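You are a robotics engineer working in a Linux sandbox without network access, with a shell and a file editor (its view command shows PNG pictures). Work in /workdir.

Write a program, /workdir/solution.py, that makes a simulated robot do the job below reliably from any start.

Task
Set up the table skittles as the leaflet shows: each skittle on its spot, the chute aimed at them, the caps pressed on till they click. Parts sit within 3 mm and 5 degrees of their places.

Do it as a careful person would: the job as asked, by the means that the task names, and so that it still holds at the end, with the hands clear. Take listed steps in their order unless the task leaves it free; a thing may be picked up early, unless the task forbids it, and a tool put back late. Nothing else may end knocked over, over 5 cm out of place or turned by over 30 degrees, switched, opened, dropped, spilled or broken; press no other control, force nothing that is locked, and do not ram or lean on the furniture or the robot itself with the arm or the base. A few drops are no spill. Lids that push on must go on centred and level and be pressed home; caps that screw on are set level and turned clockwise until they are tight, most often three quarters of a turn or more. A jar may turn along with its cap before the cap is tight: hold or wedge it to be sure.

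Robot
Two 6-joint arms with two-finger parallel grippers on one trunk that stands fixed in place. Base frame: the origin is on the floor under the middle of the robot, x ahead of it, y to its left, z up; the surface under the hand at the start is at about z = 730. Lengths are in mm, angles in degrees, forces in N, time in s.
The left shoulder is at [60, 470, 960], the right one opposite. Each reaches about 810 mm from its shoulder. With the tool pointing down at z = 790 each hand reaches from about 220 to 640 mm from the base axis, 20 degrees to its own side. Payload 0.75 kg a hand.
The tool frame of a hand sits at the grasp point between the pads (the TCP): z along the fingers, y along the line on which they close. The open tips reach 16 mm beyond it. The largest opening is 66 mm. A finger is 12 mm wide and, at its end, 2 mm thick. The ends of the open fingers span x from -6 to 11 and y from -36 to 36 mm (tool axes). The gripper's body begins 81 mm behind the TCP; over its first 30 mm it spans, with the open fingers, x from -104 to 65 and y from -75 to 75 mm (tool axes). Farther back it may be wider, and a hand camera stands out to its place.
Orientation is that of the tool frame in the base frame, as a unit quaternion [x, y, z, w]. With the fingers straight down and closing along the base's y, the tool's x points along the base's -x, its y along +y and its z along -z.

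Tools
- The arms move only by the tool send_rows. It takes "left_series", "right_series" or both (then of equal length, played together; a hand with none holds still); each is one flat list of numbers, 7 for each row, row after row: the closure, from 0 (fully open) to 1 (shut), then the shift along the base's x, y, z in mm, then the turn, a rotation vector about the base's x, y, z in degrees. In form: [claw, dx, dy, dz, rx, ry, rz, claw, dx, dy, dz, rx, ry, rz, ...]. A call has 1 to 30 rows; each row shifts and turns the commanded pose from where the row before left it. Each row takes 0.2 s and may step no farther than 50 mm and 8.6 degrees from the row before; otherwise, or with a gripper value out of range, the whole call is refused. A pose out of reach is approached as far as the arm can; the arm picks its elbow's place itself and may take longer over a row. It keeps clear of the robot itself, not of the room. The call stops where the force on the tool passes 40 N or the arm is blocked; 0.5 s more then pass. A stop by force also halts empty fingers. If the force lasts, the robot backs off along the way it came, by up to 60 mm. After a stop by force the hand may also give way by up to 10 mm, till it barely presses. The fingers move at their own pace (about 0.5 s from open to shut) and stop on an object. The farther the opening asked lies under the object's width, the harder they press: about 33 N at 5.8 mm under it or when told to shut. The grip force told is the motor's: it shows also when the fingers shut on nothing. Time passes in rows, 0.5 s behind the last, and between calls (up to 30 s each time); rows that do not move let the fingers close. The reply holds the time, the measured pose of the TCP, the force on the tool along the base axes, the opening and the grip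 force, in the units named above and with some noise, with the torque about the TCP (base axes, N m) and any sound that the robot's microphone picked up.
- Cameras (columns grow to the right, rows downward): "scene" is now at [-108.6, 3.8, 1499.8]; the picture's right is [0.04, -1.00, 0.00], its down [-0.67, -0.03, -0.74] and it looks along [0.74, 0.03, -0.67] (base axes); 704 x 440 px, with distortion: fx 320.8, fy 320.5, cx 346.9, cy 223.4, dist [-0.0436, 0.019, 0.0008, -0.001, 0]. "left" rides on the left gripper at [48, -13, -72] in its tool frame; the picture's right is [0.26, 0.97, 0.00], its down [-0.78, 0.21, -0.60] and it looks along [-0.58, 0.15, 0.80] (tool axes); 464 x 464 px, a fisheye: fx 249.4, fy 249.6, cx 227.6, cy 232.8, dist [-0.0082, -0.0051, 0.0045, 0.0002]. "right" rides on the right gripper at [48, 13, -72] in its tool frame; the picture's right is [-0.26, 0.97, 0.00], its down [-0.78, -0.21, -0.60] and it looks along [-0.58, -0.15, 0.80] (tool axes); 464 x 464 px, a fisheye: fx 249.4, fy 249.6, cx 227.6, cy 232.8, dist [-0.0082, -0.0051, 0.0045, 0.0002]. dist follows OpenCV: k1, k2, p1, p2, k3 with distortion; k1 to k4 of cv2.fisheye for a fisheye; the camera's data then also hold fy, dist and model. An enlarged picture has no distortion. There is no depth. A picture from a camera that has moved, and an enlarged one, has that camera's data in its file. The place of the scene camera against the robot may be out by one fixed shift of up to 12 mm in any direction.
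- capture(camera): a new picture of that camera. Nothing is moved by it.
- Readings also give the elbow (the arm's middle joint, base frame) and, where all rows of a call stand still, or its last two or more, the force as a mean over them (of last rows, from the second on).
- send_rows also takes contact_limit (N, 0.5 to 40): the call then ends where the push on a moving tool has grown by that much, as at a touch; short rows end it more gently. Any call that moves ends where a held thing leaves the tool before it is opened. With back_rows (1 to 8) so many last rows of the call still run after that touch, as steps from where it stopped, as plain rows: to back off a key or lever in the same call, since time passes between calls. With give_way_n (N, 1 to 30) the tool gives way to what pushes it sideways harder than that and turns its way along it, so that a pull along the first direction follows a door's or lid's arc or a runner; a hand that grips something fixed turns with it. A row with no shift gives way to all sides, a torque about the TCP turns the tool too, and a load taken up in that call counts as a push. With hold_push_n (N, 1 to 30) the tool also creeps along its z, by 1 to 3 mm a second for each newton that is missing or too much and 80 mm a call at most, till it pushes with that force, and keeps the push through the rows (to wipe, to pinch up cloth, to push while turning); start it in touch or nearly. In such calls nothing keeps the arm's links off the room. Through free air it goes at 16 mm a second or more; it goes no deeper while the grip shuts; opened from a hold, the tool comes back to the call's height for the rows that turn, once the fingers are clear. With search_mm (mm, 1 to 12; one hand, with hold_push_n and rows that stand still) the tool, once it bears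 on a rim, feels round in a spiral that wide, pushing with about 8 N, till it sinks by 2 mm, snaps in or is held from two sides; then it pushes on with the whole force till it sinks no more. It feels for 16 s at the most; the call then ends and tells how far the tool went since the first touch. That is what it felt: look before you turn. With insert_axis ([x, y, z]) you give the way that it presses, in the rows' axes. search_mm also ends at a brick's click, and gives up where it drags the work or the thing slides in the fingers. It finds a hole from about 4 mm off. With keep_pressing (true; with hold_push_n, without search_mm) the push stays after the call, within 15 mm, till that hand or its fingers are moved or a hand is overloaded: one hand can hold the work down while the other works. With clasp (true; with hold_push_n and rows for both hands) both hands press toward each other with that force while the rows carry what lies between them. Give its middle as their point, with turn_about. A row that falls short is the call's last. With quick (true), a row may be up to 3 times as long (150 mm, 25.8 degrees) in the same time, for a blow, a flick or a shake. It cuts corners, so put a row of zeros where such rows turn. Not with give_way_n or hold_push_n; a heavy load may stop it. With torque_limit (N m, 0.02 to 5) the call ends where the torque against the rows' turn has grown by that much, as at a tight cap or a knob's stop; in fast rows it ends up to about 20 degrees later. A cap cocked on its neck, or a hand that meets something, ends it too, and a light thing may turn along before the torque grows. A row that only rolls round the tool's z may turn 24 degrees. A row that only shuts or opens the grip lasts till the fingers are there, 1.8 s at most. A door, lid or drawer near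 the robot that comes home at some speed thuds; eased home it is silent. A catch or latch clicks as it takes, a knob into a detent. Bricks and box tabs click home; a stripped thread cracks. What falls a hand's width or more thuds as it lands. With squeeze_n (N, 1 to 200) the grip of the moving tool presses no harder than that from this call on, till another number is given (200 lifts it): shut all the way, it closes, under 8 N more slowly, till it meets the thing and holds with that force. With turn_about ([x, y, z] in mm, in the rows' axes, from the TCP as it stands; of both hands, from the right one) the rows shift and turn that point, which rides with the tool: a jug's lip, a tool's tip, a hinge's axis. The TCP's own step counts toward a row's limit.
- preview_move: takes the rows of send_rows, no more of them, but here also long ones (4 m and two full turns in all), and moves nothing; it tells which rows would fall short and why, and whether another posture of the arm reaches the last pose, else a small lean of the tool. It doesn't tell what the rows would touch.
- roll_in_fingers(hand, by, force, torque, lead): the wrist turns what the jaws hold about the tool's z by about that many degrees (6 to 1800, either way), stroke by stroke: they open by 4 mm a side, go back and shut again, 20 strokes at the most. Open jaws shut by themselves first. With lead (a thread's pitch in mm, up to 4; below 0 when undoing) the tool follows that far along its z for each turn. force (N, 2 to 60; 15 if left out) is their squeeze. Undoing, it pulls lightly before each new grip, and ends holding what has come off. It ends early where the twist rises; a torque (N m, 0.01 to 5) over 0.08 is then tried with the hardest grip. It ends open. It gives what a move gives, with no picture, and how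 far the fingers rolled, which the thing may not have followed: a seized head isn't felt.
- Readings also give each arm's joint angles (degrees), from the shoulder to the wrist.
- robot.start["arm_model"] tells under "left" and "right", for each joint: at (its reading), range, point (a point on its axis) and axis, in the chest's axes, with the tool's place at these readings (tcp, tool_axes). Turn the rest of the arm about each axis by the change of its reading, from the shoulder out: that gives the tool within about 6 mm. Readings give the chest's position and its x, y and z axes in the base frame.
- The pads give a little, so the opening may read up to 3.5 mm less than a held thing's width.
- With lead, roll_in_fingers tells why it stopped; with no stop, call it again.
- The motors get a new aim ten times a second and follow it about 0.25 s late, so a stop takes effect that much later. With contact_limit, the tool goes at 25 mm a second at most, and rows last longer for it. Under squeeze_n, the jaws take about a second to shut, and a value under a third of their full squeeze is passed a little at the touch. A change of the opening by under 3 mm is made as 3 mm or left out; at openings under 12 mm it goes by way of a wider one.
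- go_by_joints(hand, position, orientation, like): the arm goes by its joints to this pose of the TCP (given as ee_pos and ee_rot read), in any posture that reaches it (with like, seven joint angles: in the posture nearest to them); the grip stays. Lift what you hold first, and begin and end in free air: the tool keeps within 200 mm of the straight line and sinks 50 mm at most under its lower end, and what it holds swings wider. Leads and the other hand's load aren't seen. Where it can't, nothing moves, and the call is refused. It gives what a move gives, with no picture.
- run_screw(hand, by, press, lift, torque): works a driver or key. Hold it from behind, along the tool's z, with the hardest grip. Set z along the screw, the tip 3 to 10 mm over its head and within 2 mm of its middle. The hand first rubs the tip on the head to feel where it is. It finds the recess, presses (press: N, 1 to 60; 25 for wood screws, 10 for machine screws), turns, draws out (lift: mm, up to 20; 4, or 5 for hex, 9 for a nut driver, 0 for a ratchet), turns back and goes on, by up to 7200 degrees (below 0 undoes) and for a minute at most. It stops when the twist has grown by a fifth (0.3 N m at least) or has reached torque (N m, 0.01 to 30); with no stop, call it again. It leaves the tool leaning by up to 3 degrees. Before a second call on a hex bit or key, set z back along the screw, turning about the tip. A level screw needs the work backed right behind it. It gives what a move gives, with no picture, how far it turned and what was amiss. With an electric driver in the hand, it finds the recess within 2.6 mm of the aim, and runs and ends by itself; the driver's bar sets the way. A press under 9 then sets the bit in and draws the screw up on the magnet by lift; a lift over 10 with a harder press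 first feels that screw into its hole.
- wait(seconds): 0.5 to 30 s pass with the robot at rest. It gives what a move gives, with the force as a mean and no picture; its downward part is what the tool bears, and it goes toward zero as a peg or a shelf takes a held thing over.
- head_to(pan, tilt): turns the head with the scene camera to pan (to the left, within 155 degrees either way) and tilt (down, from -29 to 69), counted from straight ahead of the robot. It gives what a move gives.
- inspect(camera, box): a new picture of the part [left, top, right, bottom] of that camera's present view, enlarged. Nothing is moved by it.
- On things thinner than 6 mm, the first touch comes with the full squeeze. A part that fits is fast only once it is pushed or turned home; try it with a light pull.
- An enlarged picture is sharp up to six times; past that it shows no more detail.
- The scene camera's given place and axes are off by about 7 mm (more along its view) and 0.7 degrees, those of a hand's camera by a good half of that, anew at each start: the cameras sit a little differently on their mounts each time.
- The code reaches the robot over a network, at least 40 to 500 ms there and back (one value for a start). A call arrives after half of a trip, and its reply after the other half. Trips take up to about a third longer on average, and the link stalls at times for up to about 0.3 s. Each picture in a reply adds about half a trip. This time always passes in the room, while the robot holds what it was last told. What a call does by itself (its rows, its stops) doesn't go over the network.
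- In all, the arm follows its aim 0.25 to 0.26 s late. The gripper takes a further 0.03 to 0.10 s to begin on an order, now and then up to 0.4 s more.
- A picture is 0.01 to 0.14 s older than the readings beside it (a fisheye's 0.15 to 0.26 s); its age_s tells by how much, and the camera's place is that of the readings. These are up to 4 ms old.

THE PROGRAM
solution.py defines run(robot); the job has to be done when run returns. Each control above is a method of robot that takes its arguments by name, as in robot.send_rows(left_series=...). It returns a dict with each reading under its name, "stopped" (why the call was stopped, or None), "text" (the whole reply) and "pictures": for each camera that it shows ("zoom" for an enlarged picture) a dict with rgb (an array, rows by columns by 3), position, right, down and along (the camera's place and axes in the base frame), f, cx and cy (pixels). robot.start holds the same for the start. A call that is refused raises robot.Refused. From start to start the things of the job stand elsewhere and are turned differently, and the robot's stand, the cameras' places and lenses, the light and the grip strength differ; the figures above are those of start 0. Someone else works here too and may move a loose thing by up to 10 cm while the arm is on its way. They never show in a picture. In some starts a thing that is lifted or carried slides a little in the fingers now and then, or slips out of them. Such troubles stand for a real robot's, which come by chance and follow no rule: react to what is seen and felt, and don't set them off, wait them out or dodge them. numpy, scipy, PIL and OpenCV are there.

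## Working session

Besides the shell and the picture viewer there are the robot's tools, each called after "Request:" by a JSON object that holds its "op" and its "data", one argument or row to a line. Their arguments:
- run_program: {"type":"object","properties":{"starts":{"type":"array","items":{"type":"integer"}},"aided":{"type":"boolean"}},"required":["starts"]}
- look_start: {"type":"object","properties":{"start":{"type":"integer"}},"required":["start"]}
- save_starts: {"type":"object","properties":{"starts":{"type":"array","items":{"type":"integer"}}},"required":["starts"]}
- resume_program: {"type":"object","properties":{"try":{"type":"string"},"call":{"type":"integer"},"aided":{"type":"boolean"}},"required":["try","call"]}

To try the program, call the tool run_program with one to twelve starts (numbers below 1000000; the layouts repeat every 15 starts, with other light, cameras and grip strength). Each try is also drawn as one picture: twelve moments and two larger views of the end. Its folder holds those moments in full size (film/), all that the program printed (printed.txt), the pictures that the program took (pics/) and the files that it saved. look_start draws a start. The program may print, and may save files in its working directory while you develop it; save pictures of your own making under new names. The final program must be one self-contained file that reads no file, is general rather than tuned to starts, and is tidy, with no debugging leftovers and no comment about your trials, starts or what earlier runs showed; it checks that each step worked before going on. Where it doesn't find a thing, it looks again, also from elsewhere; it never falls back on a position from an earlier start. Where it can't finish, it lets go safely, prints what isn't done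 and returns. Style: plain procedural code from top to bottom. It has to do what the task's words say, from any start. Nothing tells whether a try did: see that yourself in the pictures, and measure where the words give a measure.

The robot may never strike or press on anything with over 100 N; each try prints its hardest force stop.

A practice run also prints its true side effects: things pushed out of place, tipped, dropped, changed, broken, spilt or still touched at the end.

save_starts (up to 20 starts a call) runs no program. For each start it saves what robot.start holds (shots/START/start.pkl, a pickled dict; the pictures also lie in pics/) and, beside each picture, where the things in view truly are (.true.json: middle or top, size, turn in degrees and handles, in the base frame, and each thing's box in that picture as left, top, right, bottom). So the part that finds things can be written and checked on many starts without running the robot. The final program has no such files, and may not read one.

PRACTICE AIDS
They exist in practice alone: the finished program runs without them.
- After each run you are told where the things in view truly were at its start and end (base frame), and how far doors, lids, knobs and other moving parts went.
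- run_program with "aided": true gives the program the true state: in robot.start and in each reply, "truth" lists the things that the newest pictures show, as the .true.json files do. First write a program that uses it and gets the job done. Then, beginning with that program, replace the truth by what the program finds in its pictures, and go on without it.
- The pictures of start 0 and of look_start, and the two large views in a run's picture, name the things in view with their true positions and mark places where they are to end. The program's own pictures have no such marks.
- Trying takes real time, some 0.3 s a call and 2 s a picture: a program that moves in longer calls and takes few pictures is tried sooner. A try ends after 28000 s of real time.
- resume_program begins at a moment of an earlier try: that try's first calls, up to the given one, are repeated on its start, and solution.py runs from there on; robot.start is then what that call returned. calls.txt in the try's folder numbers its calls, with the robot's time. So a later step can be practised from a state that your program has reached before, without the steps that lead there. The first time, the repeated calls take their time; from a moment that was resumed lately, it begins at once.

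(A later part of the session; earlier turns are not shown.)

View /workdir/v/see.jpg

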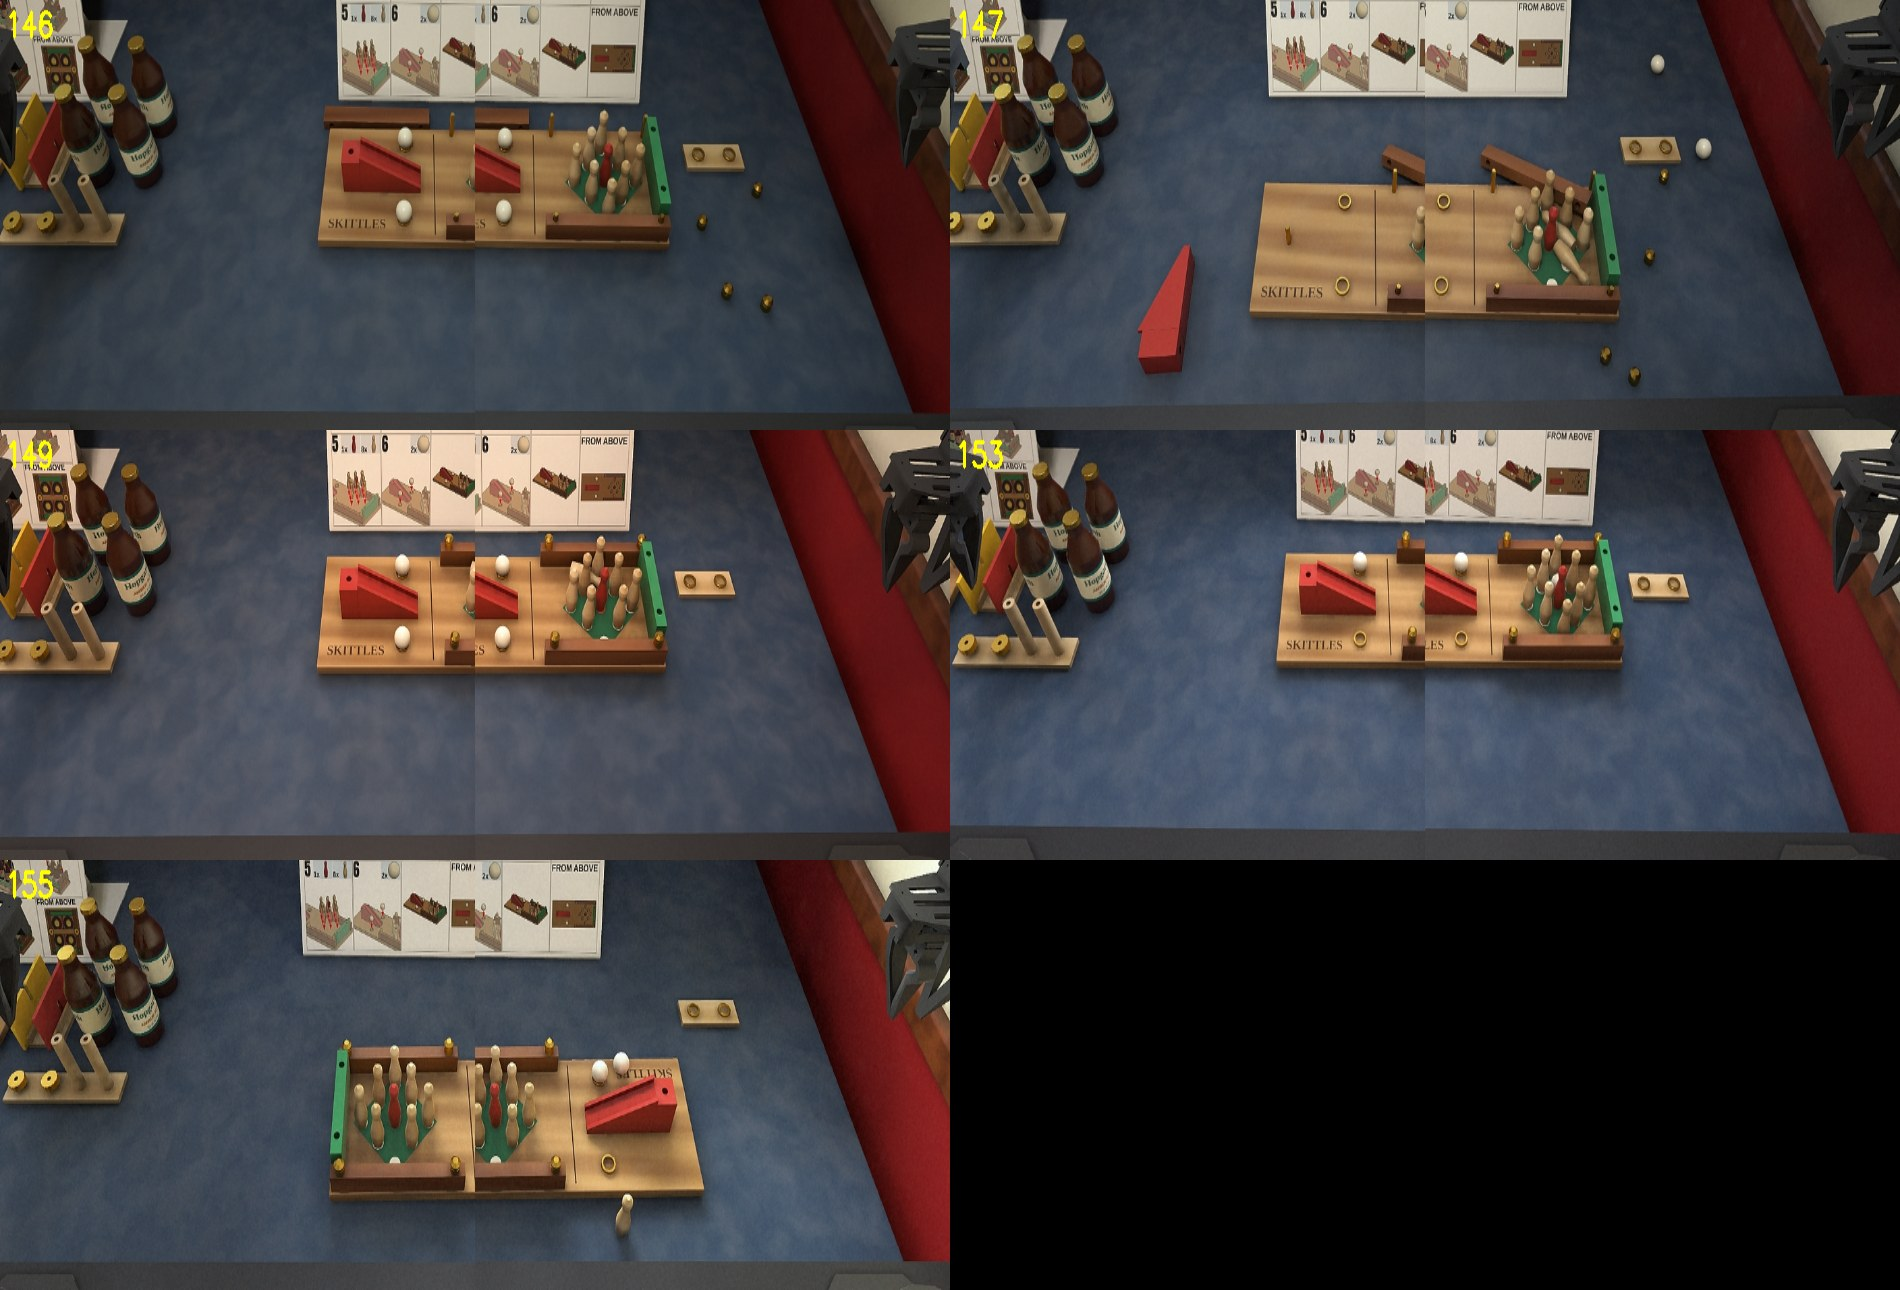

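```bash
cd /workdir && wc -l src/* && cat build.sh && cat src/p9_main.py
```

```text
   93 src/p1_math.py
  300 src/p2_shapes.py
  201 src/p3_vision.py
  176 src/p4_arm.py
  219 src/p5_find.py
  247 src/p6_plan.py
  179 src/p7_survey.py
  334 src/p8_skills.py
  103 src/p9_main.py
 1852 total
#!/bin/sh
cd /workdir && cat src/p[1-9]_*.py > solution.py && if [ -n "$1" ]; then cat dev/hooks.py >> solution.py; fi; if [ -n "$2" ]; then cat $2 >> solution.py; fi; python -m py_compile solution.py && wc -l solution.py


# ---------------------------------------------------------------- the job

TRIES = 10


def attempt(step, robot, *arguments):
    """Runs a step, and tells whether it worked."""
    try:
        step(robot, *arguments)
    except (Trouble, robot.Refused) as trouble:
        print(trouble)
        return False
    return True


def open_slots(world):
    """The slots not yet done, in the leaflet's order: the near rail before the far one, else the far slots first."""
    def order(slot):
        place = (world['board'] @ slot['T'])[:3, 3]
        return slot['step'], place[0] if slot['kind'] == 'rail' else -min(norm(place - shoulder(hand)) for hand in SIDE)

    def done(slot):
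        return occupant(world, slot) and (slot['kind'] != 'cap' or occupant(world, slot)['fast'])

    return sorted((slot for slot in SLOTS if not done(slot)), key=order)


def fill(robot, arms, world, slot):
    """One try at a slot."""
    if occupant(world, slot):
        return press_again(robot, arms, world, occupant(world, slot))
    if world['lost'] and missing(world, world['lost']) or not wanted_for(world, slot):
        look_around(robot, arms, world, world['lost'] or slot['kind'])
    wanted, world['lost'] = wanted_for(world, slot), None
    world['taken'], leg, target = choose(arms, world, wanted)
    if not wanted:
        world['refuted'] = []
        raise Trouble(f"no {slot['kind']} is to be seen")
    if not leg:
        for part, _ in wanted:
            refute(world, part)
        raise Trouble(f"no {slot['kind']} is within reach")
    move(robot, arms, world, world['taken'], leg, target, slot)


def clear_hands(robot, arms, world):
    """Whatever has gone wrong, the hands end empty and out of the way."""
    for arm in arms.values():
        for _ in range(3):
            if arm['load'] and arm['opening'] > 6 and not arm['snapped']:
                attempt(put_aside, robot, arm, world, world['taken'])
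        attempt(let_go, robot, arm)
        if not attempt(park, robot, arm, world) and not attempt(park, robot, arm, world):
            attempt(anchor, robot, arm)


def work(robot, arms, world):
    """Fills the slots one after the other, with a new survey before each try."""
    tries = world['tries']
    while True:
        slots = open_slots(world)
        railless = any(slot['kind'] == 'rail' for slot in slots)
        slots = [slot for slot in slots if tries.count(id(slot)) < TRIES and not (railless and slot['kind'] == 'cap')]
        if not slots:
            break
        slot = slots[0]
        world.update(variety=min(0.5 * tries.count(id(slot)), 1.5), taken=occupant(world, slot))
        tries.append(id(slot))
        for arm in arms.values():
            arm['snapped'] = False
        attempt(fill, robot, arms, world, slot)
        clear_hands(robot, arms, world)
        if slot['kind'] == 'cap' and world['taken'] and any(arm['snapped'] for arm in arms.values()):
            world['taken'].update(T=world['board'] @ slot['T'], slot=slot, fast=True)
        survey(robot, world)
        if world['taken'] and all(part is not world['taken'] for part in world['parts']):
            world['lost'] = world['taken']['kind']
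    undone = [slot['kind'] for slot in open_slots(world)]
    print('not done: ' + ', '.join(undone) if undone else 'the skittles are set up')


def run(robot):
    arms = {hand: new_arm(robot.start, hand) for hand in SIDE}
    try:
        for arm in arms.values():
            anchor(robot, arm)
        world = new_world(robot)
    except (Trouble, robot.Refused) as trouble:
        return print(f'nothing is set up: {trouble}')
    survey(robot, world)
    for arm in arms.values():
        for _ in range(3):
            board = world['board']
            calibrated = attempt(calibrate, robot, arm, world)
            clear_hands(robot, arms, world)
            survey(robot, world)
            if calibrated and norm(put(board, RAIL_PINS) - put(world['board'], RAIL_PINS)).max() < 2.5:
                break
        else:
            return print(f"nothing is set up: the {arm['hand']} hand's true place is not known")
    work(robot, arms, world)
```

```bash
cd /workdir && cat src/p8_skills.py
```

```text
# ---------------------------------------------------------------- picking and placing

SPIRAL = np.array([np.sqrt(i) * rot(2, 2.4 * i)[0] for i in (0, *range(10))])
BEARING = 5.0  # the upward force, in N, that tells of a touch
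STROKE = 20.0  # the joints come to rest alike only after a way down this long


def clearance(arm, kind, T, tool):
    """How far the tool must rise for its finger tips to be above a part at T."""
    return put(T, np.vstack(KINDS[kind]['shape']['corners']))[:, 2].max() - put(tool, moving_points(arm))[:, 2].min() + 3


def see_load(view, fingers, arm):
    """Measures how the held part sits in the fingers: as it was gripped, unless the picture tells of a slide."""
    load, tool = arm['load'], fingers[1]
    if arm['opening'] < 6:
        raise Trouble(f"the {load['kind']} has slipped out of the fingers")
    shape, to_camera = KINDS[load['kind']]['shape'], inv(view['T']) @ tool

    def follow(held, doubt):
        pinch = inv(held) @ PINCH
        prior = spread(doubt * np.array([1, 0.5, 1, 1.2, 1.2, 0.8]), pinch)
        if 'skittle' in load['kind']:  # its head follows the closing fingers while its foot stays
            prior = prior / 4 + spread((0.3, 0.3, 0.3, 2, 2, 2), frame(R=pinch[:3, :3]))
        found = track(view, shape, to_camera @ held, prior, [(fingers[0], to_camera)], 5)
        change = untwist(inv(to_camera @ held) @ found['T'])
        return {**found, 'T': inv(to_camera) @ found['T'], 'surprise': change @ np.linalg.solve(prior, change)}

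    found = follow(load['gripped'], load['doubt'])
    slid = load['doubt'] > 1 or found['surprise'] > 12
    if found['surprise'] > 12:
        found = follow(found['T'], 3)
    if found['share'] < (0.5 if load['kind'] == 'cap' else 0.85):
        slides = lattice(np.arange(-15, 16, 1.5), [0], np.arange(-6, 16, 1.5))
        guesses, hidden = [], silhouettes(view, [fingers])
        for angle in [0] if load['kind'] == 'ball' else np.arange(-39, 40, 3) * DEG:
            poses = PINCH @ frame(slides, rot(1, angle)) @ inv(PINCH) @ load['gripped']
            scores = sweep(view, shape, tool @ poses, 1, hidden)
            guesses.append((scores.max(), poses[scores.argmax()]))
        other = follow(max(guesses, key=lambda guess: guess[0])[1], 3)
        if other['share'] > found['share'] + 0.14 and other['count'] > 1.15 * found['count']:
            found, slid = other, True
    load['seen'] = found['share'] > 0.4
    if load['seen']:
        load.update(held=found['T'], doubt=1, gripped=found['T'] if slid else load['gripped'])


def load_pose(arm):
    return tool_pose(arm, arm['q']) @ arm['load']['held']


def holding(arm, to, height):
    """The tool pose at which the held part is this high above the pose `to`."""
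    return shifted(to, height * UP) @ inv(arm['load']['held'])


def load_astray(arm, to):
    return astray(arm['load']['kind'], load_pose(arm), to)


def below_load(arm, to):
    """The pose `to`, shifted sideways to lie right under the held part."""
    return shifted(to, (load_pose(arm) - to)[:3, 3] * [1, 1, 0])


def still_fits(arm, to, space):
    """Whether the hand can bring its load to the pose `to`, however that has slid in the fingers."""
    load = arm['load']
    slide = untwist(inv(PINCH) @ load['held'] @ load['hold'] @ PINCH)
    if norm(slide[:3]) < 4 and norm(slide[3:]) < 5 * DEG and reachable(arm, joints_for(arm, holding(arm, to, -3))):
        return load['seen']
    return load['seen'] and np.isfinite(hand_cost(arm, holding(arm, to, 2)[None], load['jaws']['hand'], space)[0])


def rivals(world, part):
    """Other poses of a loose part that look much like its own from afar."""
    about, T = KINDS[part['kind']], part['T']
    if part['kind'] == 'cap' and not part['slot']:
        poses = frame(ground_under(world, middle_of(part)), rot(2, np.arange(0, 360, 20) * DEG))
        return [poses[0] @ about['rests'][0], *poses @ about['rests'][1]]
    if about['round']:
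        return list(shifted(T, 4 * ring(6)))
    return list(T @ frame(lattice(np.arange(-105.0, 106, 14), [0], [0])))


def sight_part(view, world, part, T, others, reach):
    """A part's pose as a hand's camera sees it, if that is about T."""
    kind, shape = part['kind'], KINDS[part['kind']]['shape']
    sigmas = (5, 5, 0.7, 0.3, 0.3, 3)
    found = fit(view, shape, T, sigmas, others, reach)
    fits = [fit(view, shape, guess, sigmas, others, 4 if 'skittle' in kind else reach) for guess in rivals(world, {**part, 'T': T})]
    best = max([found, *fits], key=lambda other: other['share'] - 0.04 * (other is not found) - (other['sight'] < 0.5 * found['sight']))
    if best['share'] < 0.62 or not shows_colour(view, shape, best['T'], others):
        refute(world, part)
        search_close(view, world, others[-1], middle_of(part))
        raise Trouble(f'the {kind} is not where it was seen')
    if norm((best['T'] - T)[:3, 3]) > 14 or best['T'][:3, 2] @ T[:3, 2] < np.cos(15 * DEG):
        part.update(T=settled(world, kind, best['T']), hidden=True)
        raise Trouble(f'the {kind} lies otherwise than it seemed')
    return best['T']


def home_in(robot, arm, world, part, start, opening):
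    """Brings the open fingers to just over a part, steering by the hand's camera.

    Gives the part's pose as this hand sees it, and how high above the tool pose for it the hand is.
    """
    T, grip, arm['claw'] = part['T'], inv(part['T']) @ start, 1 - opening / 66
    clear = clearance(arm, part['kind'], T, start) + 3
    travel(robot, arm, shifted(start, (clear + 22) * UP), space_of(world))
    for reach in (11, 5):
        view, fingers = look(robot, arm)
        T = sight_part(view, world, part, T, [*bodies(world, part), fingers], reach)
        if reach == 11:
            lower(robot, arm, shifted(T @ grip, clear * UP), STROKE)
    for _ in range(4):
        if norm((tool_pose(arm, arm['q']) - T @ grip)[:2, 3]) < 3:
            break
        lower(robot, arm, shifted(T @ grip, clear * UP), STROKE)
    return T, clear


def pick(robot, world, part, leg):
    """Grips a part and lifts it."""
    arm, kind, jaws = leg['arm'], part['kind'], jaws_for(part['kind'], leg['hold'])
    T, clear = home_in(robot, arm, world, part, leg['start'], leg['opening'])
    tool = T @ inv(part['T']) @ leg['start']
    for attempt in range(5):
        lower(robot, arm, tool, STROKE if attempt else clear, learn=0.4)
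        miss = (tool_pose(arm, arm['q']) - tool)[:3, 3]
        if miss[2] > 4 and arm['force'][2] > 2 * BEARING:
            raise Trouble(f'the fingers do not get round the {kind}')
        if norm(miss * [1, 1, 0.8]) < 1.8 + 0.3 * attempt:
            break
    part.update(hidden=False, slot=None)
    world['refuted'] = [(name, place) for name, place in world['refuted'] if norm(place - middle_of(part)) > 10]
    set_fingers(robot, arm, 0)
    if not jaws['width'] - 9 < arm['opening'] < jaws['width'] + 6:
        raise Trouble(f'the grip missed the {kind}')
    miss = untwist(inv(tool_pose(arm, arm['q']) @ PINCH) @ tool @ PINCH) * [1, 0, 1, 0, 1, 0]
    held = PINCH @ twist(miss) @ inv(PINCH) @ inv(leg['hold'])
    doubt = 3 if abs(tool[2, 1]) > 0.2 or fallen(part) else 1
    arm['load'] = {'kind': kind, 'jaws': jaws, 'hold': leg['hold'], 'held': held, 'gripped': held, 'doubt': doubt,
                   'origin': tool @ inv(leg['hold'])}
    rise(robot, arm, 20)
    see_load(*look(robot, arm), arm)


def poise(robot, arm, to, height):
    """Brings the held part to rest this high above `to`, coming down anew till it is right over that."""
    for attempt in range(7):
        lower(robot, arm, holding(arm, to, height), STROKE)
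        side, above = load_astray(arm, to)
        if max(side, abs(above - height) / 2) < 0.75 + 0.15 * attempt:
            break


def sink(robot, arm, to, height):
    """Lets the held part on down to this height above `to`, or till it bears on something."""
    for extra in (0, 2, 4, 6):
        T = holding(arm, to, height - extra)
        lower(robot, arm, T, max((tool_pose(arm, arm['goal']) - T)[2, 3], 0), learn=0)
        if load_astray(arm, to)[1] < height + 1.5 or arm['force'][2] > BEARING:
            break


def see_place(robot, arm, world, part, to):
    """Looks at the held part and at the board; gives the pose `to` on the board as this hand must aim at it."""
    view, fingers = look(robot, arm)
    see_load(view, fingers, arm)
    others = [*bodies(world, part)[1:], fingers, (KINDS[part['kind']]['shape'], load_pose(arm))]
    found = fit(view, BOARD, world['board'], (4, 4, 1.5, 0.5, 0.5, 1), others, 8, to[:3, 3])
    if found['share'] < 0.45 and found['sight'] > 0.03:
        raise Trouble('the board is not where it was seen')
    return found['T'] @ inv(world['board']) @ to


def line_up(robot, arm, world, part, to, aim, height, offset=np.zeros(3)):
    """Poises the held part over its slot till the camera shows it there."""
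    for attempt in range(4):
        poise(robot, arm, shifted(aim, offset), height)
        aim = see_place(robot, arm, world, part, to)
        if load_astray(arm, shifted(aim, offset))[0] < 1.0 + 0.25 * attempt:
            break
    return aim


def stand(robot, arm, world, part, to, aim):
    """Sets the held part on its spot."""
    for attempt in range(5):
        aim = line_up(robot, arm, world, part, to, aim, 3)
        sink(robot, arm, aim, 0)
        if load_astray(arm, aim)[0] < 1.05 + 0.15 * attempt:
            break
    return aim


def thread(robot, arm, world, part, to, aim, entry):
    """Lowers the held part on its pins. Where it stands on their tips, it tries beside that, in a spiral."""
    for offset in SPIRAL * (0.5 if part['kind'] == 'cap' else 1.2):
        aim = line_up(robot, arm, world, part, to, aim, entry + 3.5, offset)
        sink(robot, arm, shifted(aim, offset), entry - 8)
        aim = see_place(robot, arm, world, part, to)
        above, stalls = load_astray(arm, aim)[1], 0
        while above < entry - 4.5:
            if part['kind'] == 'cap' or above < 2.2 + 0.5 * stalls:
                return aim
            if stalls > 2:
                raise Trouble(f"the {part['kind']} jams on its pins")
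            sink(robot, arm, aim if stalls % 2 else below_load(arm, aim), max(above - 16, -0.5))
            aim = see_place(robot, arm, world, part, to)
            stalls += load_astray(arm, aim)[1] > above - 2.5
            above = load_astray(arm, aim)[1]
    raise Trouble(f"the {part['kind']} does not find its pins")


def press_home(robot, arm, T):
    """Presses a cap at T with the tips of the shut fingers, harder step by step, till it snaps."""
    R = tool_pose(arm, arm['goal'])[:3, :3]
    tip = (PAD + np.clip(-20 * R[2, 0], -4, 4), 0, 16)
    tool = frame(put(T, KINDS['cap']['shape']['high'] * UP), R) @ inv(frame(tip))
    set_fingers(robot, arm, 0)
    arm['load'] = {'kind': 'cap', 'held': inv(tool) @ T}
    try:
        poise(robot, arm, T, 7)
        sink(robot, arm, T, 0)
        T, idle, push = below_load(arm, T), arm['force'], np.zeros(3)
        for force in np.arange(6, 50, 3.5):
            if arm['snapped'] or arm['force'][2] > 34:
                break
            push = np.r_[push[:2] + 0.3 * (arm['force'] - idle)[:2], -force]
            bear(robot, arm, holding(arm, T, load_astray(arm, T)[1] - 1.5), push)
        bear(robot, arm, holding(arm, T, load_astray(arm, T)[1]), np.zeros(3))
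    finally:
        arm['load'] = None
    rise(robot, arm, 25)
    if not arm['snapped']:
        raise Trouble('the cap does not click')


def press_again(robot, arms, world, part):
    """Returns to a cap that sits on its pin but has not clicked."""
    space, holds = space_of(world, part), KINDS['cap']['grips']
    arm = arms[min(arms, key=lambda hand: norm(middle_of(part) - shoulder(hand)))]
    costs, poses = options(arm, 'cap', part['T'], holds, space)
    start = poses[(costs + 3 * poses[:, 2, 2] + world['variety'] * np.random.random(len(holds))).argmin()]
    press_home(robot, arm, home_in(robot, arm, world, part, start, 32)[0])


def release(robot, arm, to):
    kind = arm['load']['kind']
    set_fingers(robot, arm, arm['load']['jaws']['opening'])
    arm['load'] = None
    rise(robot, arm, clearance(arm, kind, to, tool_pose(arm, arm['goal'])) + 10)


def set_down(robot, arm, part, to, space):
    """Sets the held part down on bare ground, which rights it if it has swung too far in the fingers."""
    travel(robot, arm, holding(arm, to, 25), space)
    see_load(*look(robot, arm), arm)
    if not still_fits(arm, to, space):
        arm['load']['held'] = inv(arm['load']['hold'])
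    try:
        lower(robot, arm, holding(arm, to, 7), STROKE)
        sink(robot, arm, to, 0)
    finally:
        part['T'] = below_load(arm, to)
        release(robot, arm, to)


def put_in(robot, arm, world, part, to, slot, space):
    """Sets the held part in its slot, lets go and checks how it sits."""
    kind, entry = part['kind'], slot['entry']
    fits = still_fits(arm, to, space)
    if fits:
        travel(robot, arm, holding(arm, to, entry + 30), space)
        aim = see_place(robot, arm, world, part, to)
    if not fits or not still_fits(arm, aim, space):
        raise Trouble(f'the {kind} has slid in the fingers')
    lower(robot, arm, holding(arm, aim, entry + 10), STROKE)
    aim = thread(robot, arm, world, part, to, aim, entry) if entry else stand(robot, arm, world, part, to, aim)
    part['T'] = to
    release(robot, arm, aim)
    view, fingers = look(robot, arm)
    shape, shift = KINDS[kind]['shape'], aim @ inv(to)
    others = [(other, shift @ T) for other, T in bodies(world, part)] + [fingers]
    board = fit(view, BOARD, others[0][1], (3, 3, 1.5, 0.5, 0.5, 1), [*others[1:], (shape, aim)], 5, aim[:3, 3])['T']
    found = fit(view, shape, board @ inv(world['board']) @ to, (3, 3, 0.2, 0.2, 0.2, 2), [(BOARD, board), *others[1:]], 5)
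    part['T'] = world['board'] @ inv(board) @ found['T']
    if found['share'] < (0.73 if entry else 0.5) or astray(kind, part['T'], to)[0] > (2.6 if entry else 1.6 + 0.3 * world['variety']):
        part['hidden'] = kind != 'cap' and found['share'] > 0.5
        raise Trouble(f'the {kind} does not sit in its place')
    part['slot'] = slot
    if kind == 'cap' and not arm['snapped']:
        press_home(robot, arm, found['T'])


def move(robot, arms, world, part, leg, target, slot):
    """Brings a part to its slot, in several legs if need be, or out of the way if there is no target."""
    space = space_of(world, part)
    for _ in range(6):
        arm = leg['arm']
        pick(robot, world, part, leg)
        if leg['arrives']:
            return put_in(robot, arm, world, part, leg['to'], slot, space)
        set_down(robot, arm, part, leg['to'], space)
        leg = None if target is None else plan(arms, world, part, target, space)[1]
        if not leg:
            return
        if leg['arm'] is not arm:
            park(robot, arm, world)


def put_aside(robot, arm, world, part):
    """Sets a part that the hand still holds down on bare ground, or else back where it was taken."""
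    kind, space, load = part['kind'], space_of(world, part), arm['load']
    rise(robot, arm, 50)
    see_load(*look(robot, arm), arm)
    spare = stations(world, kind, KINDS[kind]['rests'], space)
    for hold in (inv(load['held']), load['hold']):
        ends = [options(arm, kind, T, hold[None], space) for T in spare]
        prices = [cost[0] + 3 * (lean(T) > 0.1) for (cost, _), T in zip(ends, spare)]
        if np.isfinite(prices).any():
            load['held'] = inv(hold)
            return set_down(robot, arm, part, ends[np.argmin(prices)][1][0] @ inv(hold), space)
    set_down(robot, arm, part, load['origin'], space)


def let_go(robot, arm):
    arm['load'] = None
    if arm['claw'] == 1 and arm['opening'] > 6:
        set_fingers(robot, arm, min(arm['opening'] + 16, 66))
```

```bash
cd /workdir && cat src/p6_plan.py
```

```text
# ---------------------------------------------------------------- planning

CELLS = lattice(CORNER[0] - 1 + 2 * np.arange(2 * ROWS), CORNER[1] - 1 + 2 * np.arange(2 * COLUMNS)).reshape(2 * ROWS, -1, 2)
BERTHS = ((2, np.inf), (6, 2.0), (12, 0.7), (22, 0.25))  # what it costs to come this near to a thing
TIPS = np.array([0, -14, 14, -22, 22, -30, 30]) * DEG
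YAWS = np.array([-45, -32, -20, 20, 32, 45]) * DEG
RELAY = 3.0
PLINTH = (205, 850)  # how far ahead and how high the robot's own body reaches
WALLS = 660


def cell_of(points):
    index = ((points[..., :2] - CELLS[0, 0]) / 2 + 0.5).astype(int)
    return np.clip(index[..., 0], 0, 2 * ROWS - 1), np.clip(index[..., 1], 0, 2 * COLUMNS - 1)


def raised(heights, things):
    """The height map with these bodies in it."""
    heights = heights.copy()
    for shape, T in things:
        for planes, corners in zip(shape['solids'], shape['corners']):
            rows, columns = cell_of(put(T, corners))
            patch = np.s_[rows.min():rows.max() + 1, columns.min():columns.max() + 1]
            normals = planes[:, :3] @ T[:3, :3].T
            slant = np.where(abs(normals[:, 2]) < 1e-6, 1e-6, normals[:, 2])
            z = (normals @ T[:3, 3] - planes[:, 3] - CELLS[patch] @ normals[:, :2].T) / slant
            top, bottom = np.where(slant > 0, z, np.inf).min(-1), np.where(slant < 0, z, -np.inf).max(-1)
            heights[patch] = np.maximum(heights[patch], np.where(top > bottom, top, 0))
    return heights


def widened(heights, berth):
    return cv2.dilate(heights, cv2.getStructuringElement(cv2.MORPH_ELLIPSE, (berth + 1, berth + 1)))


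def space_of(world, but=None):
    """Height maps of all things, widened by each berth."""
    heights = raised(TABLE + world['clutter'].repeat(2, 0).repeat(2, 1), bodies(world, but))
    heights[CELLS[..., 0] < PLINTH[0]] = PLINTH[1]
    heights[abs(CELLS[..., 1]) > WALLS] = 2 * TABLE
    return [widened(heights, berth) for berth, _ in BERTHS]


def hand_cost(arm, poses, points, space):
    """How awkward these tool poses are; infinite where the hand cannot come straight down to them."""
    q = joints_for(arm, poses)
    able = (leeway(arm, q) > 0.7 * DEG) & reachable(arm, joints_for(arm, shifted(poses, 90 * UP))) & (poses[:, 2, 2] < -0.55)
    q, T, costs = q[able], poses[able], np.full(len(poses), np.inf)
    tilt, slant = np.arccos(np.minimum(-T[:, 2, 2], 1)), np.arccos(T[:, 2, :3] @ unit(arm['mount'][:3, 3]))
    cost = 0.4 * (tilt / (35 * DEG)) ** 2 + 0.6 * (slant / (60 * DEG)) ** 2
    cost += (np.maximum(50 * DEG - q[:, 2], 0) / (25 * DEG)) ** 2 + 0.8 * np.maximum(3 - leeway(arm, q) / DEG, 0)
    cost += 0.05 * np.maximum(np.maximum(LIMITS[0] - q, q - LIMITS[1])[:, 3:].max(1) / DEG + 12, 0)
    skin = put(T, points)
    cell = cell_of(skin)
    for (berth, price), heights in zip(BERTHS, space):
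        headroom = np.minimum(berth, 1.5 + 0.2 * (16 - points[:, 2]))
        cost[(skin[..., 2] - headroom < heights[cell]).any(1)] += price
    costs[able] = cost
    return costs


def options(arm, kind, T, holds, space, skews=np.zeros((1, 3)), wide=False):
    """For each grip on a part at T, the least cost and the tool pose that has it.

    A grip may be askew by one of the rotation vectors `skews`; the part then comes into line with the closing fingers.
    """
    about = KINDS[kind]
    poses = T @ about['turns'][:, None] @ holds
    pivots, turns = frame((poses @ PINCH)[..., :3, 3]), frame(R=Rotation.from_rotvec(skews).as_matrix())
    poses = (pivots @ turns[:, None, None] @ inv(pivots) @ poses).reshape(-1, len(holds), 4, 4)
    costs = np.full(poses.shape[:2], np.inf)
    space = [raised(space[0], [(about['shape'], T)]), *space[1:]]
    for i, jaws in enumerate(about['jaws']):
        slope = np.tile(abs((T @ about['turns'])[:, 2, 1 + i]), len(skews))[:, None] + np.zeros(len(holds))
        fitting = (slope < (0.3 if about['round'] else 0.12)) & [jaws_for(kind, hold) is jaws for hold in holds]
        costs[fitting] = hand_cost(arm, poses[fitting], hand_points(66) if wide else jaws['hand'], space) + 3 * slope[fitting]
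    costs += np.repeat(0.6 * skews.any(1) + (norm(skews) / (30 * DEG)) ** 2, len(about['turns']))[:, None]
    return costs.min(0), poses[costs.argmin(0), np.arange(len(holds))]


def grip_prices(kind):
    """Grips far from a part's handle cost more, and so do those that hide a skittle from the camera."""
    about = KINDS[kind]
    points = put(about['grips'], [(PAD, 0, 8)])[:, 0]
    best, span = about['handle']
    return ((points[:, 0] - best) / span) ** 2 + 0.6 * (points[:, 2] < about['shape']['high'][2] - 45) * about['round']


def stations(world, kind, rests, space):
    """Poses on bare, level ground at which a part can be set down: most between the arms, some before each."""
    about, found = KINDS[kind], []
    places = lattice(np.arange(250.0, 640, 15), np.arange(-405.0, 406, 15), [TABLE])
    places += np.outer(over_board(world, places), (DECK - TABLE) * UP)
    between = np.maximum(*[norm(places - shoulder(hand)) for hand in SIDE])
    before = [norm(places - (380, 300 * side, TABLE)) for side in SIDE.values()]
    hollows = -widened(-space[0] * (CELLS[..., 0] > 235) * world['top'].repeat(2, 0).repeat(2, 1), 16)
    for rest in rests:
        corners = put(rest, np.vstack(about['shape']['corners']))
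        low, high = corners.min(0), corners.max(0)
        footprint = lattice(*[np.linspace(low[i], high[i], 2 + int((high[i] - low[i]) / 12)) for i in (0, 1)], [0])
        upright = rest[2, 2] > 0.99
        yaws = np.arange(0, 2 * np.pi / (len(about['turns']) if upright else 1) - 0.01, 30 * DEG)
        for yaw in yaws:
            poses = frame(places, rot(2, yaw))
            cell = cell_of(put(poses, footprint))
            free = ((space[3][cell] < places[:, 2:] + 1) & (hollows[cell] > places[:, 2:] - 1)).all(1)
            free &= upright | (places[:, 2] == TABLE)
            for distances in [between] * 7 + before * 2 if len(yaws) == 1 else [between] * 2 + before:
                if free.any():
                    best = np.where(free, distances, np.inf).argmin()
                    found.append(poses[best] @ rest)
                    free &= norm(places - places[best]) > 60
    return found


def plan(arms, world, part, target, space, crosswise=False):
    """The cheapest way to bring a part to the target, or to any station if that is None.

    Gives its cost and its first leg: the arm, the tool pose at which it grips, the grip, and where it sets the part.
    A grip that lies `crosswise` to the part, with the fingers wide open, reaches farther.
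    """
    kind = part['kind']
    about = KINDS[kind]
    prices = grip_prices(kind) + world['variety'] * np.random.random(len(about['grips']))
    tips = TIPS if lean(part['T']) < 0.1 and not about['round'] else [0]
    skews = np.outer(YAWS, UP) if crosswise else np.outer(tips, part['T'][:3, 0])
    starts = [options(arm, kind, part['T'], about['grips'], space, skews, crosswise) for arm in arms.values()]
    if kind == 'ball':
        starts = [(0 * prices + costs.min(), poses[[costs.argmin()] * len(prices)]) for costs, poses in starts]
    first = np.concatenate([costs + prices for costs, _ in starts])
    if not np.isfinite(first).any():
        return np.inf, None

    def costs_at(T):
        return np.concatenate([options(arm, kind, T, about['grips'], space)[0] for arm in arms.values()])

    stops, costs, to_go = [], np.zeros((0, len(first))), np.zeros(0)
    if target is not None:
        stops, costs, to_go = [target], costs_at(target)[None], np.zeros(1)
    if target is None or not (first + costs).min() <= first.min() + costs.min() + RELAY:
        rests = about['rests'] if fallen(part) else about['rests'][:1]
        spare = stations(world, kind, rests, space)
        stops, costs = stops + spare, np.vstack([costs, *map(costs_at, spare)])
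        to_go = np.r_[to_go, np.full(len(spare), 0 if target is None else np.inf)]
        for _ in range(4):
            arrival = (costs + to_go[:, None]).min(0, initial=np.inf)
            to_go = np.minimum(to_go, RELAY + (costs + np.tile(prices, 2) + arrival).min(1))
    totals = first + costs + to_go[:, None]
    if not np.isfinite(totals).any():
        return np.inf, None
    stop, grip = np.unravel_index(totals.argmin(), totals.shape)
    side, grip = divmod(grip, len(prices))
    arm, hold = list(arms.values())[side], about['grips'][grip]
    end = options(arm, kind, stops[stop], hold[None], space)[1][0]
    return totals.min(), {'arm': arm, 'start': starts[side][1][grip], 'hold': hold, 'to': end @ inv(hold),
                          'opening': 66 if crosswise else jaws_for(kind, hold)['opening'],
                          'arrives': target is not None and stop == 0}


def wanted_for(world, slot):
    """The loose parts that may move next for a slot, each with its target: the slot, or None to get it out of the way."""
    target, shape = world['board'] @ slot['T'], KINDS[slot['kind']]['shape']
    loose = sorted((part for part in world['parts'] if not part['slot']), key=lambda part: norm(middle_of(part) - target[:3, 3]))
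    in_the_way = [part for part in loose if overlaps([(shape, target)], KINDS[part['kind']]['shape'], part['T'])
                  or fallen(part) and over_board(world, middle_of(part))]
    if in_the_way:
        return [(part, target if len(in_the_way) == 1 and part['kind'] == slot['kind'] else None) for part in in_the_way]
    return [(part, target) for part in loose if part['kind'] == slot['kind']]


def choose(arms, world, wanted):
    """The part to move next, its first leg and its target. That may be a neighbour that hems a wanted part in."""
    best = (np.inf, None, None, None)
    for part, target in wanted:
        cost, leg = plan(arms, world, part, target, space_of(world, part))
        best = min(best, (cost, part, leg, target), key=lambda choice: choice[0])
        if best[0] < 1.5 + RELAY:
            return best[1:]
    for part, target in wanted[:2]:
        middle, room = middle_of(part), KINDS[part['kind']]['shape']['radius'] + 110
        near = sorted((other for other in world['parts'] if other is not part and norm(middle_of(other) - middle) < room
                       and not (other['slot'] and other['slot']['entry'])), key=lambda other: norm(middle_of(other) - middle))
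        elsewhere = {**world, 'top': world['top'] * (norm(PLACES - middle) > room + 30).reshape(ROWS, -1)}
        for group in [[other] for other in near[:3]] + [near[:count + 1] for count in range(1, len(near))]:
            cost = RELAY * sum(1 + 3 * bool(other['slot']) for other in group)
            if cost + RELAY < best[0]:
                cleared = {**world, 'parts': [rest for rest in world['parts'] if all(rest is not other for other in group)]}
                cost += plan(arms, cleared, part, target, space_of(cleared, part))[0]
                for other in group if cost < best[0] else []:
                    extra, leg = plan(arms, elsewhere, other, None, space_of(world, other))
                    best = min(best, (cost + extra, other, leg, None), key=lambda choice: choice[0])
    for part, _ in wanted if best[1] is None else []:
        cost, leg = plan(arms, world, part, None, space_of(world, part), crosswise=True)
        best = min(best, (cost, part, leg, None), key=lambda choice: choice[0])
    return best[1:]


def moving_points(arm):
    points = hand_points(66 * (1 - arm['claw']))
    if arm['load']:
        points = np.vstack([points, put(arm['load']['held'], KINDS[arm['load']['kind']]['shape']['edges'][:, :3])])
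    return points


def route(arm, T, space):
    """Joint angles from where the arm is, up and over all things to above T, and how high above T they end."""
    points, A = moving_points(arm), tool_pose(arm, arm['goal'])
    heights = [max(TABLE + 120 - put(end, points)[:, 2].min(), least) for end, least in ((A, 0), (T, 15))]
    up, down = column(arm, A, heights[0]), column(arm, T, heights[1])
    halfway = tool_pose(arm, (up[-1] + down[-1]) / 2)
    inward, best = unit((shoulder(arm['hand']) - halfway[:3, 3]) * [1, 1, 0]), (-np.inf, [])
    for higher, nearer in sorted(lattice([0, 40, 80, 140], [0, 50, 110]), key=sum):
        via = joints_for(arm, shifted(halfway, higher * UP + nearer * inward))
        if reachable(arm, via):
            skin = put(tool_pose(arm, np.vstack([np.linspace(up[-1], via, 16), np.linspace(via, down[-1], 16)])), points)
            cell = cell_of(skin)
            merit = sum(min((skin[..., 2] - layer[cell]).min(), 20) for layer in space[1:])
            best = max(best, (merit, [via]), key=lambda choice: choice[0])
    return up[1:] + best[1], heights[1]


def low_route(arm, T, space):
    """A route for a load, if there is one, that keeps close to the ground and so rather goes round things than over them."""
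    points, ends = moving_points(arm), (arm['goal'], joints_for(arm, T))
    strides = norm(np.diff(put(tool_pose(arm, np.linspace(*ends, 9)), points), axis=0)).max(1)
    line = tool_pose(arm, np.linspace(*ends, 4 + int(strides.sum() / 12)))
    aside = np.outer(np.sin(np.linspace(0, np.pi, len(line))), unit(np.cross(UP, (line[-1] - line[0])[:3, 3])))
    best = (np.inf, None)
    for bulge in np.linspace(-1, 1, 11) * min(norm((line[-1] - line[0])[:2, 3]) / 2, 160):
        skin = put(shifted(line, bulge * aside), points)
        tops = (space[3][cell_of(skin)] + 22 - skin[..., 2]).max(1) + line[:, 2, 3]
        tops[[0, -1]] = np.maximum(tops[[0, -1]], line[[0, -1], 2, 3] + (0, 15))
        lifts = minimum_filter1d(maximum_filter1d(tops, 9), 7) - line[:, 2, 3]
        poses = shifted(line, bulge * aside + np.outer(lifts, UP))
        q, path = joints_for(arm, poses), (poses @ arm['load']['held'])[:, :3, 3]
        if reachable(arm, q).all() and abs(np.diff(q, axis=0)).max() < 45 * DEG:
            exposure = norm(np.diff(path, axis=0)) @ (path[1:, 2] - TABLE + 10)
            choice = (exposure, (column(arm, line[0], lifts[0])[1:] + list(q[1:-1]), lifts[-1]))
            best = min(best, choice, key=lambda choice: choice[0])
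    return best[1]


def travel(robot, arm, T, space):
    approach, height = arm['load'] and low_route(arm, T, space) or route(arm, T, space)
    lower(robot, arm, T, height, approach, 0.8)
```

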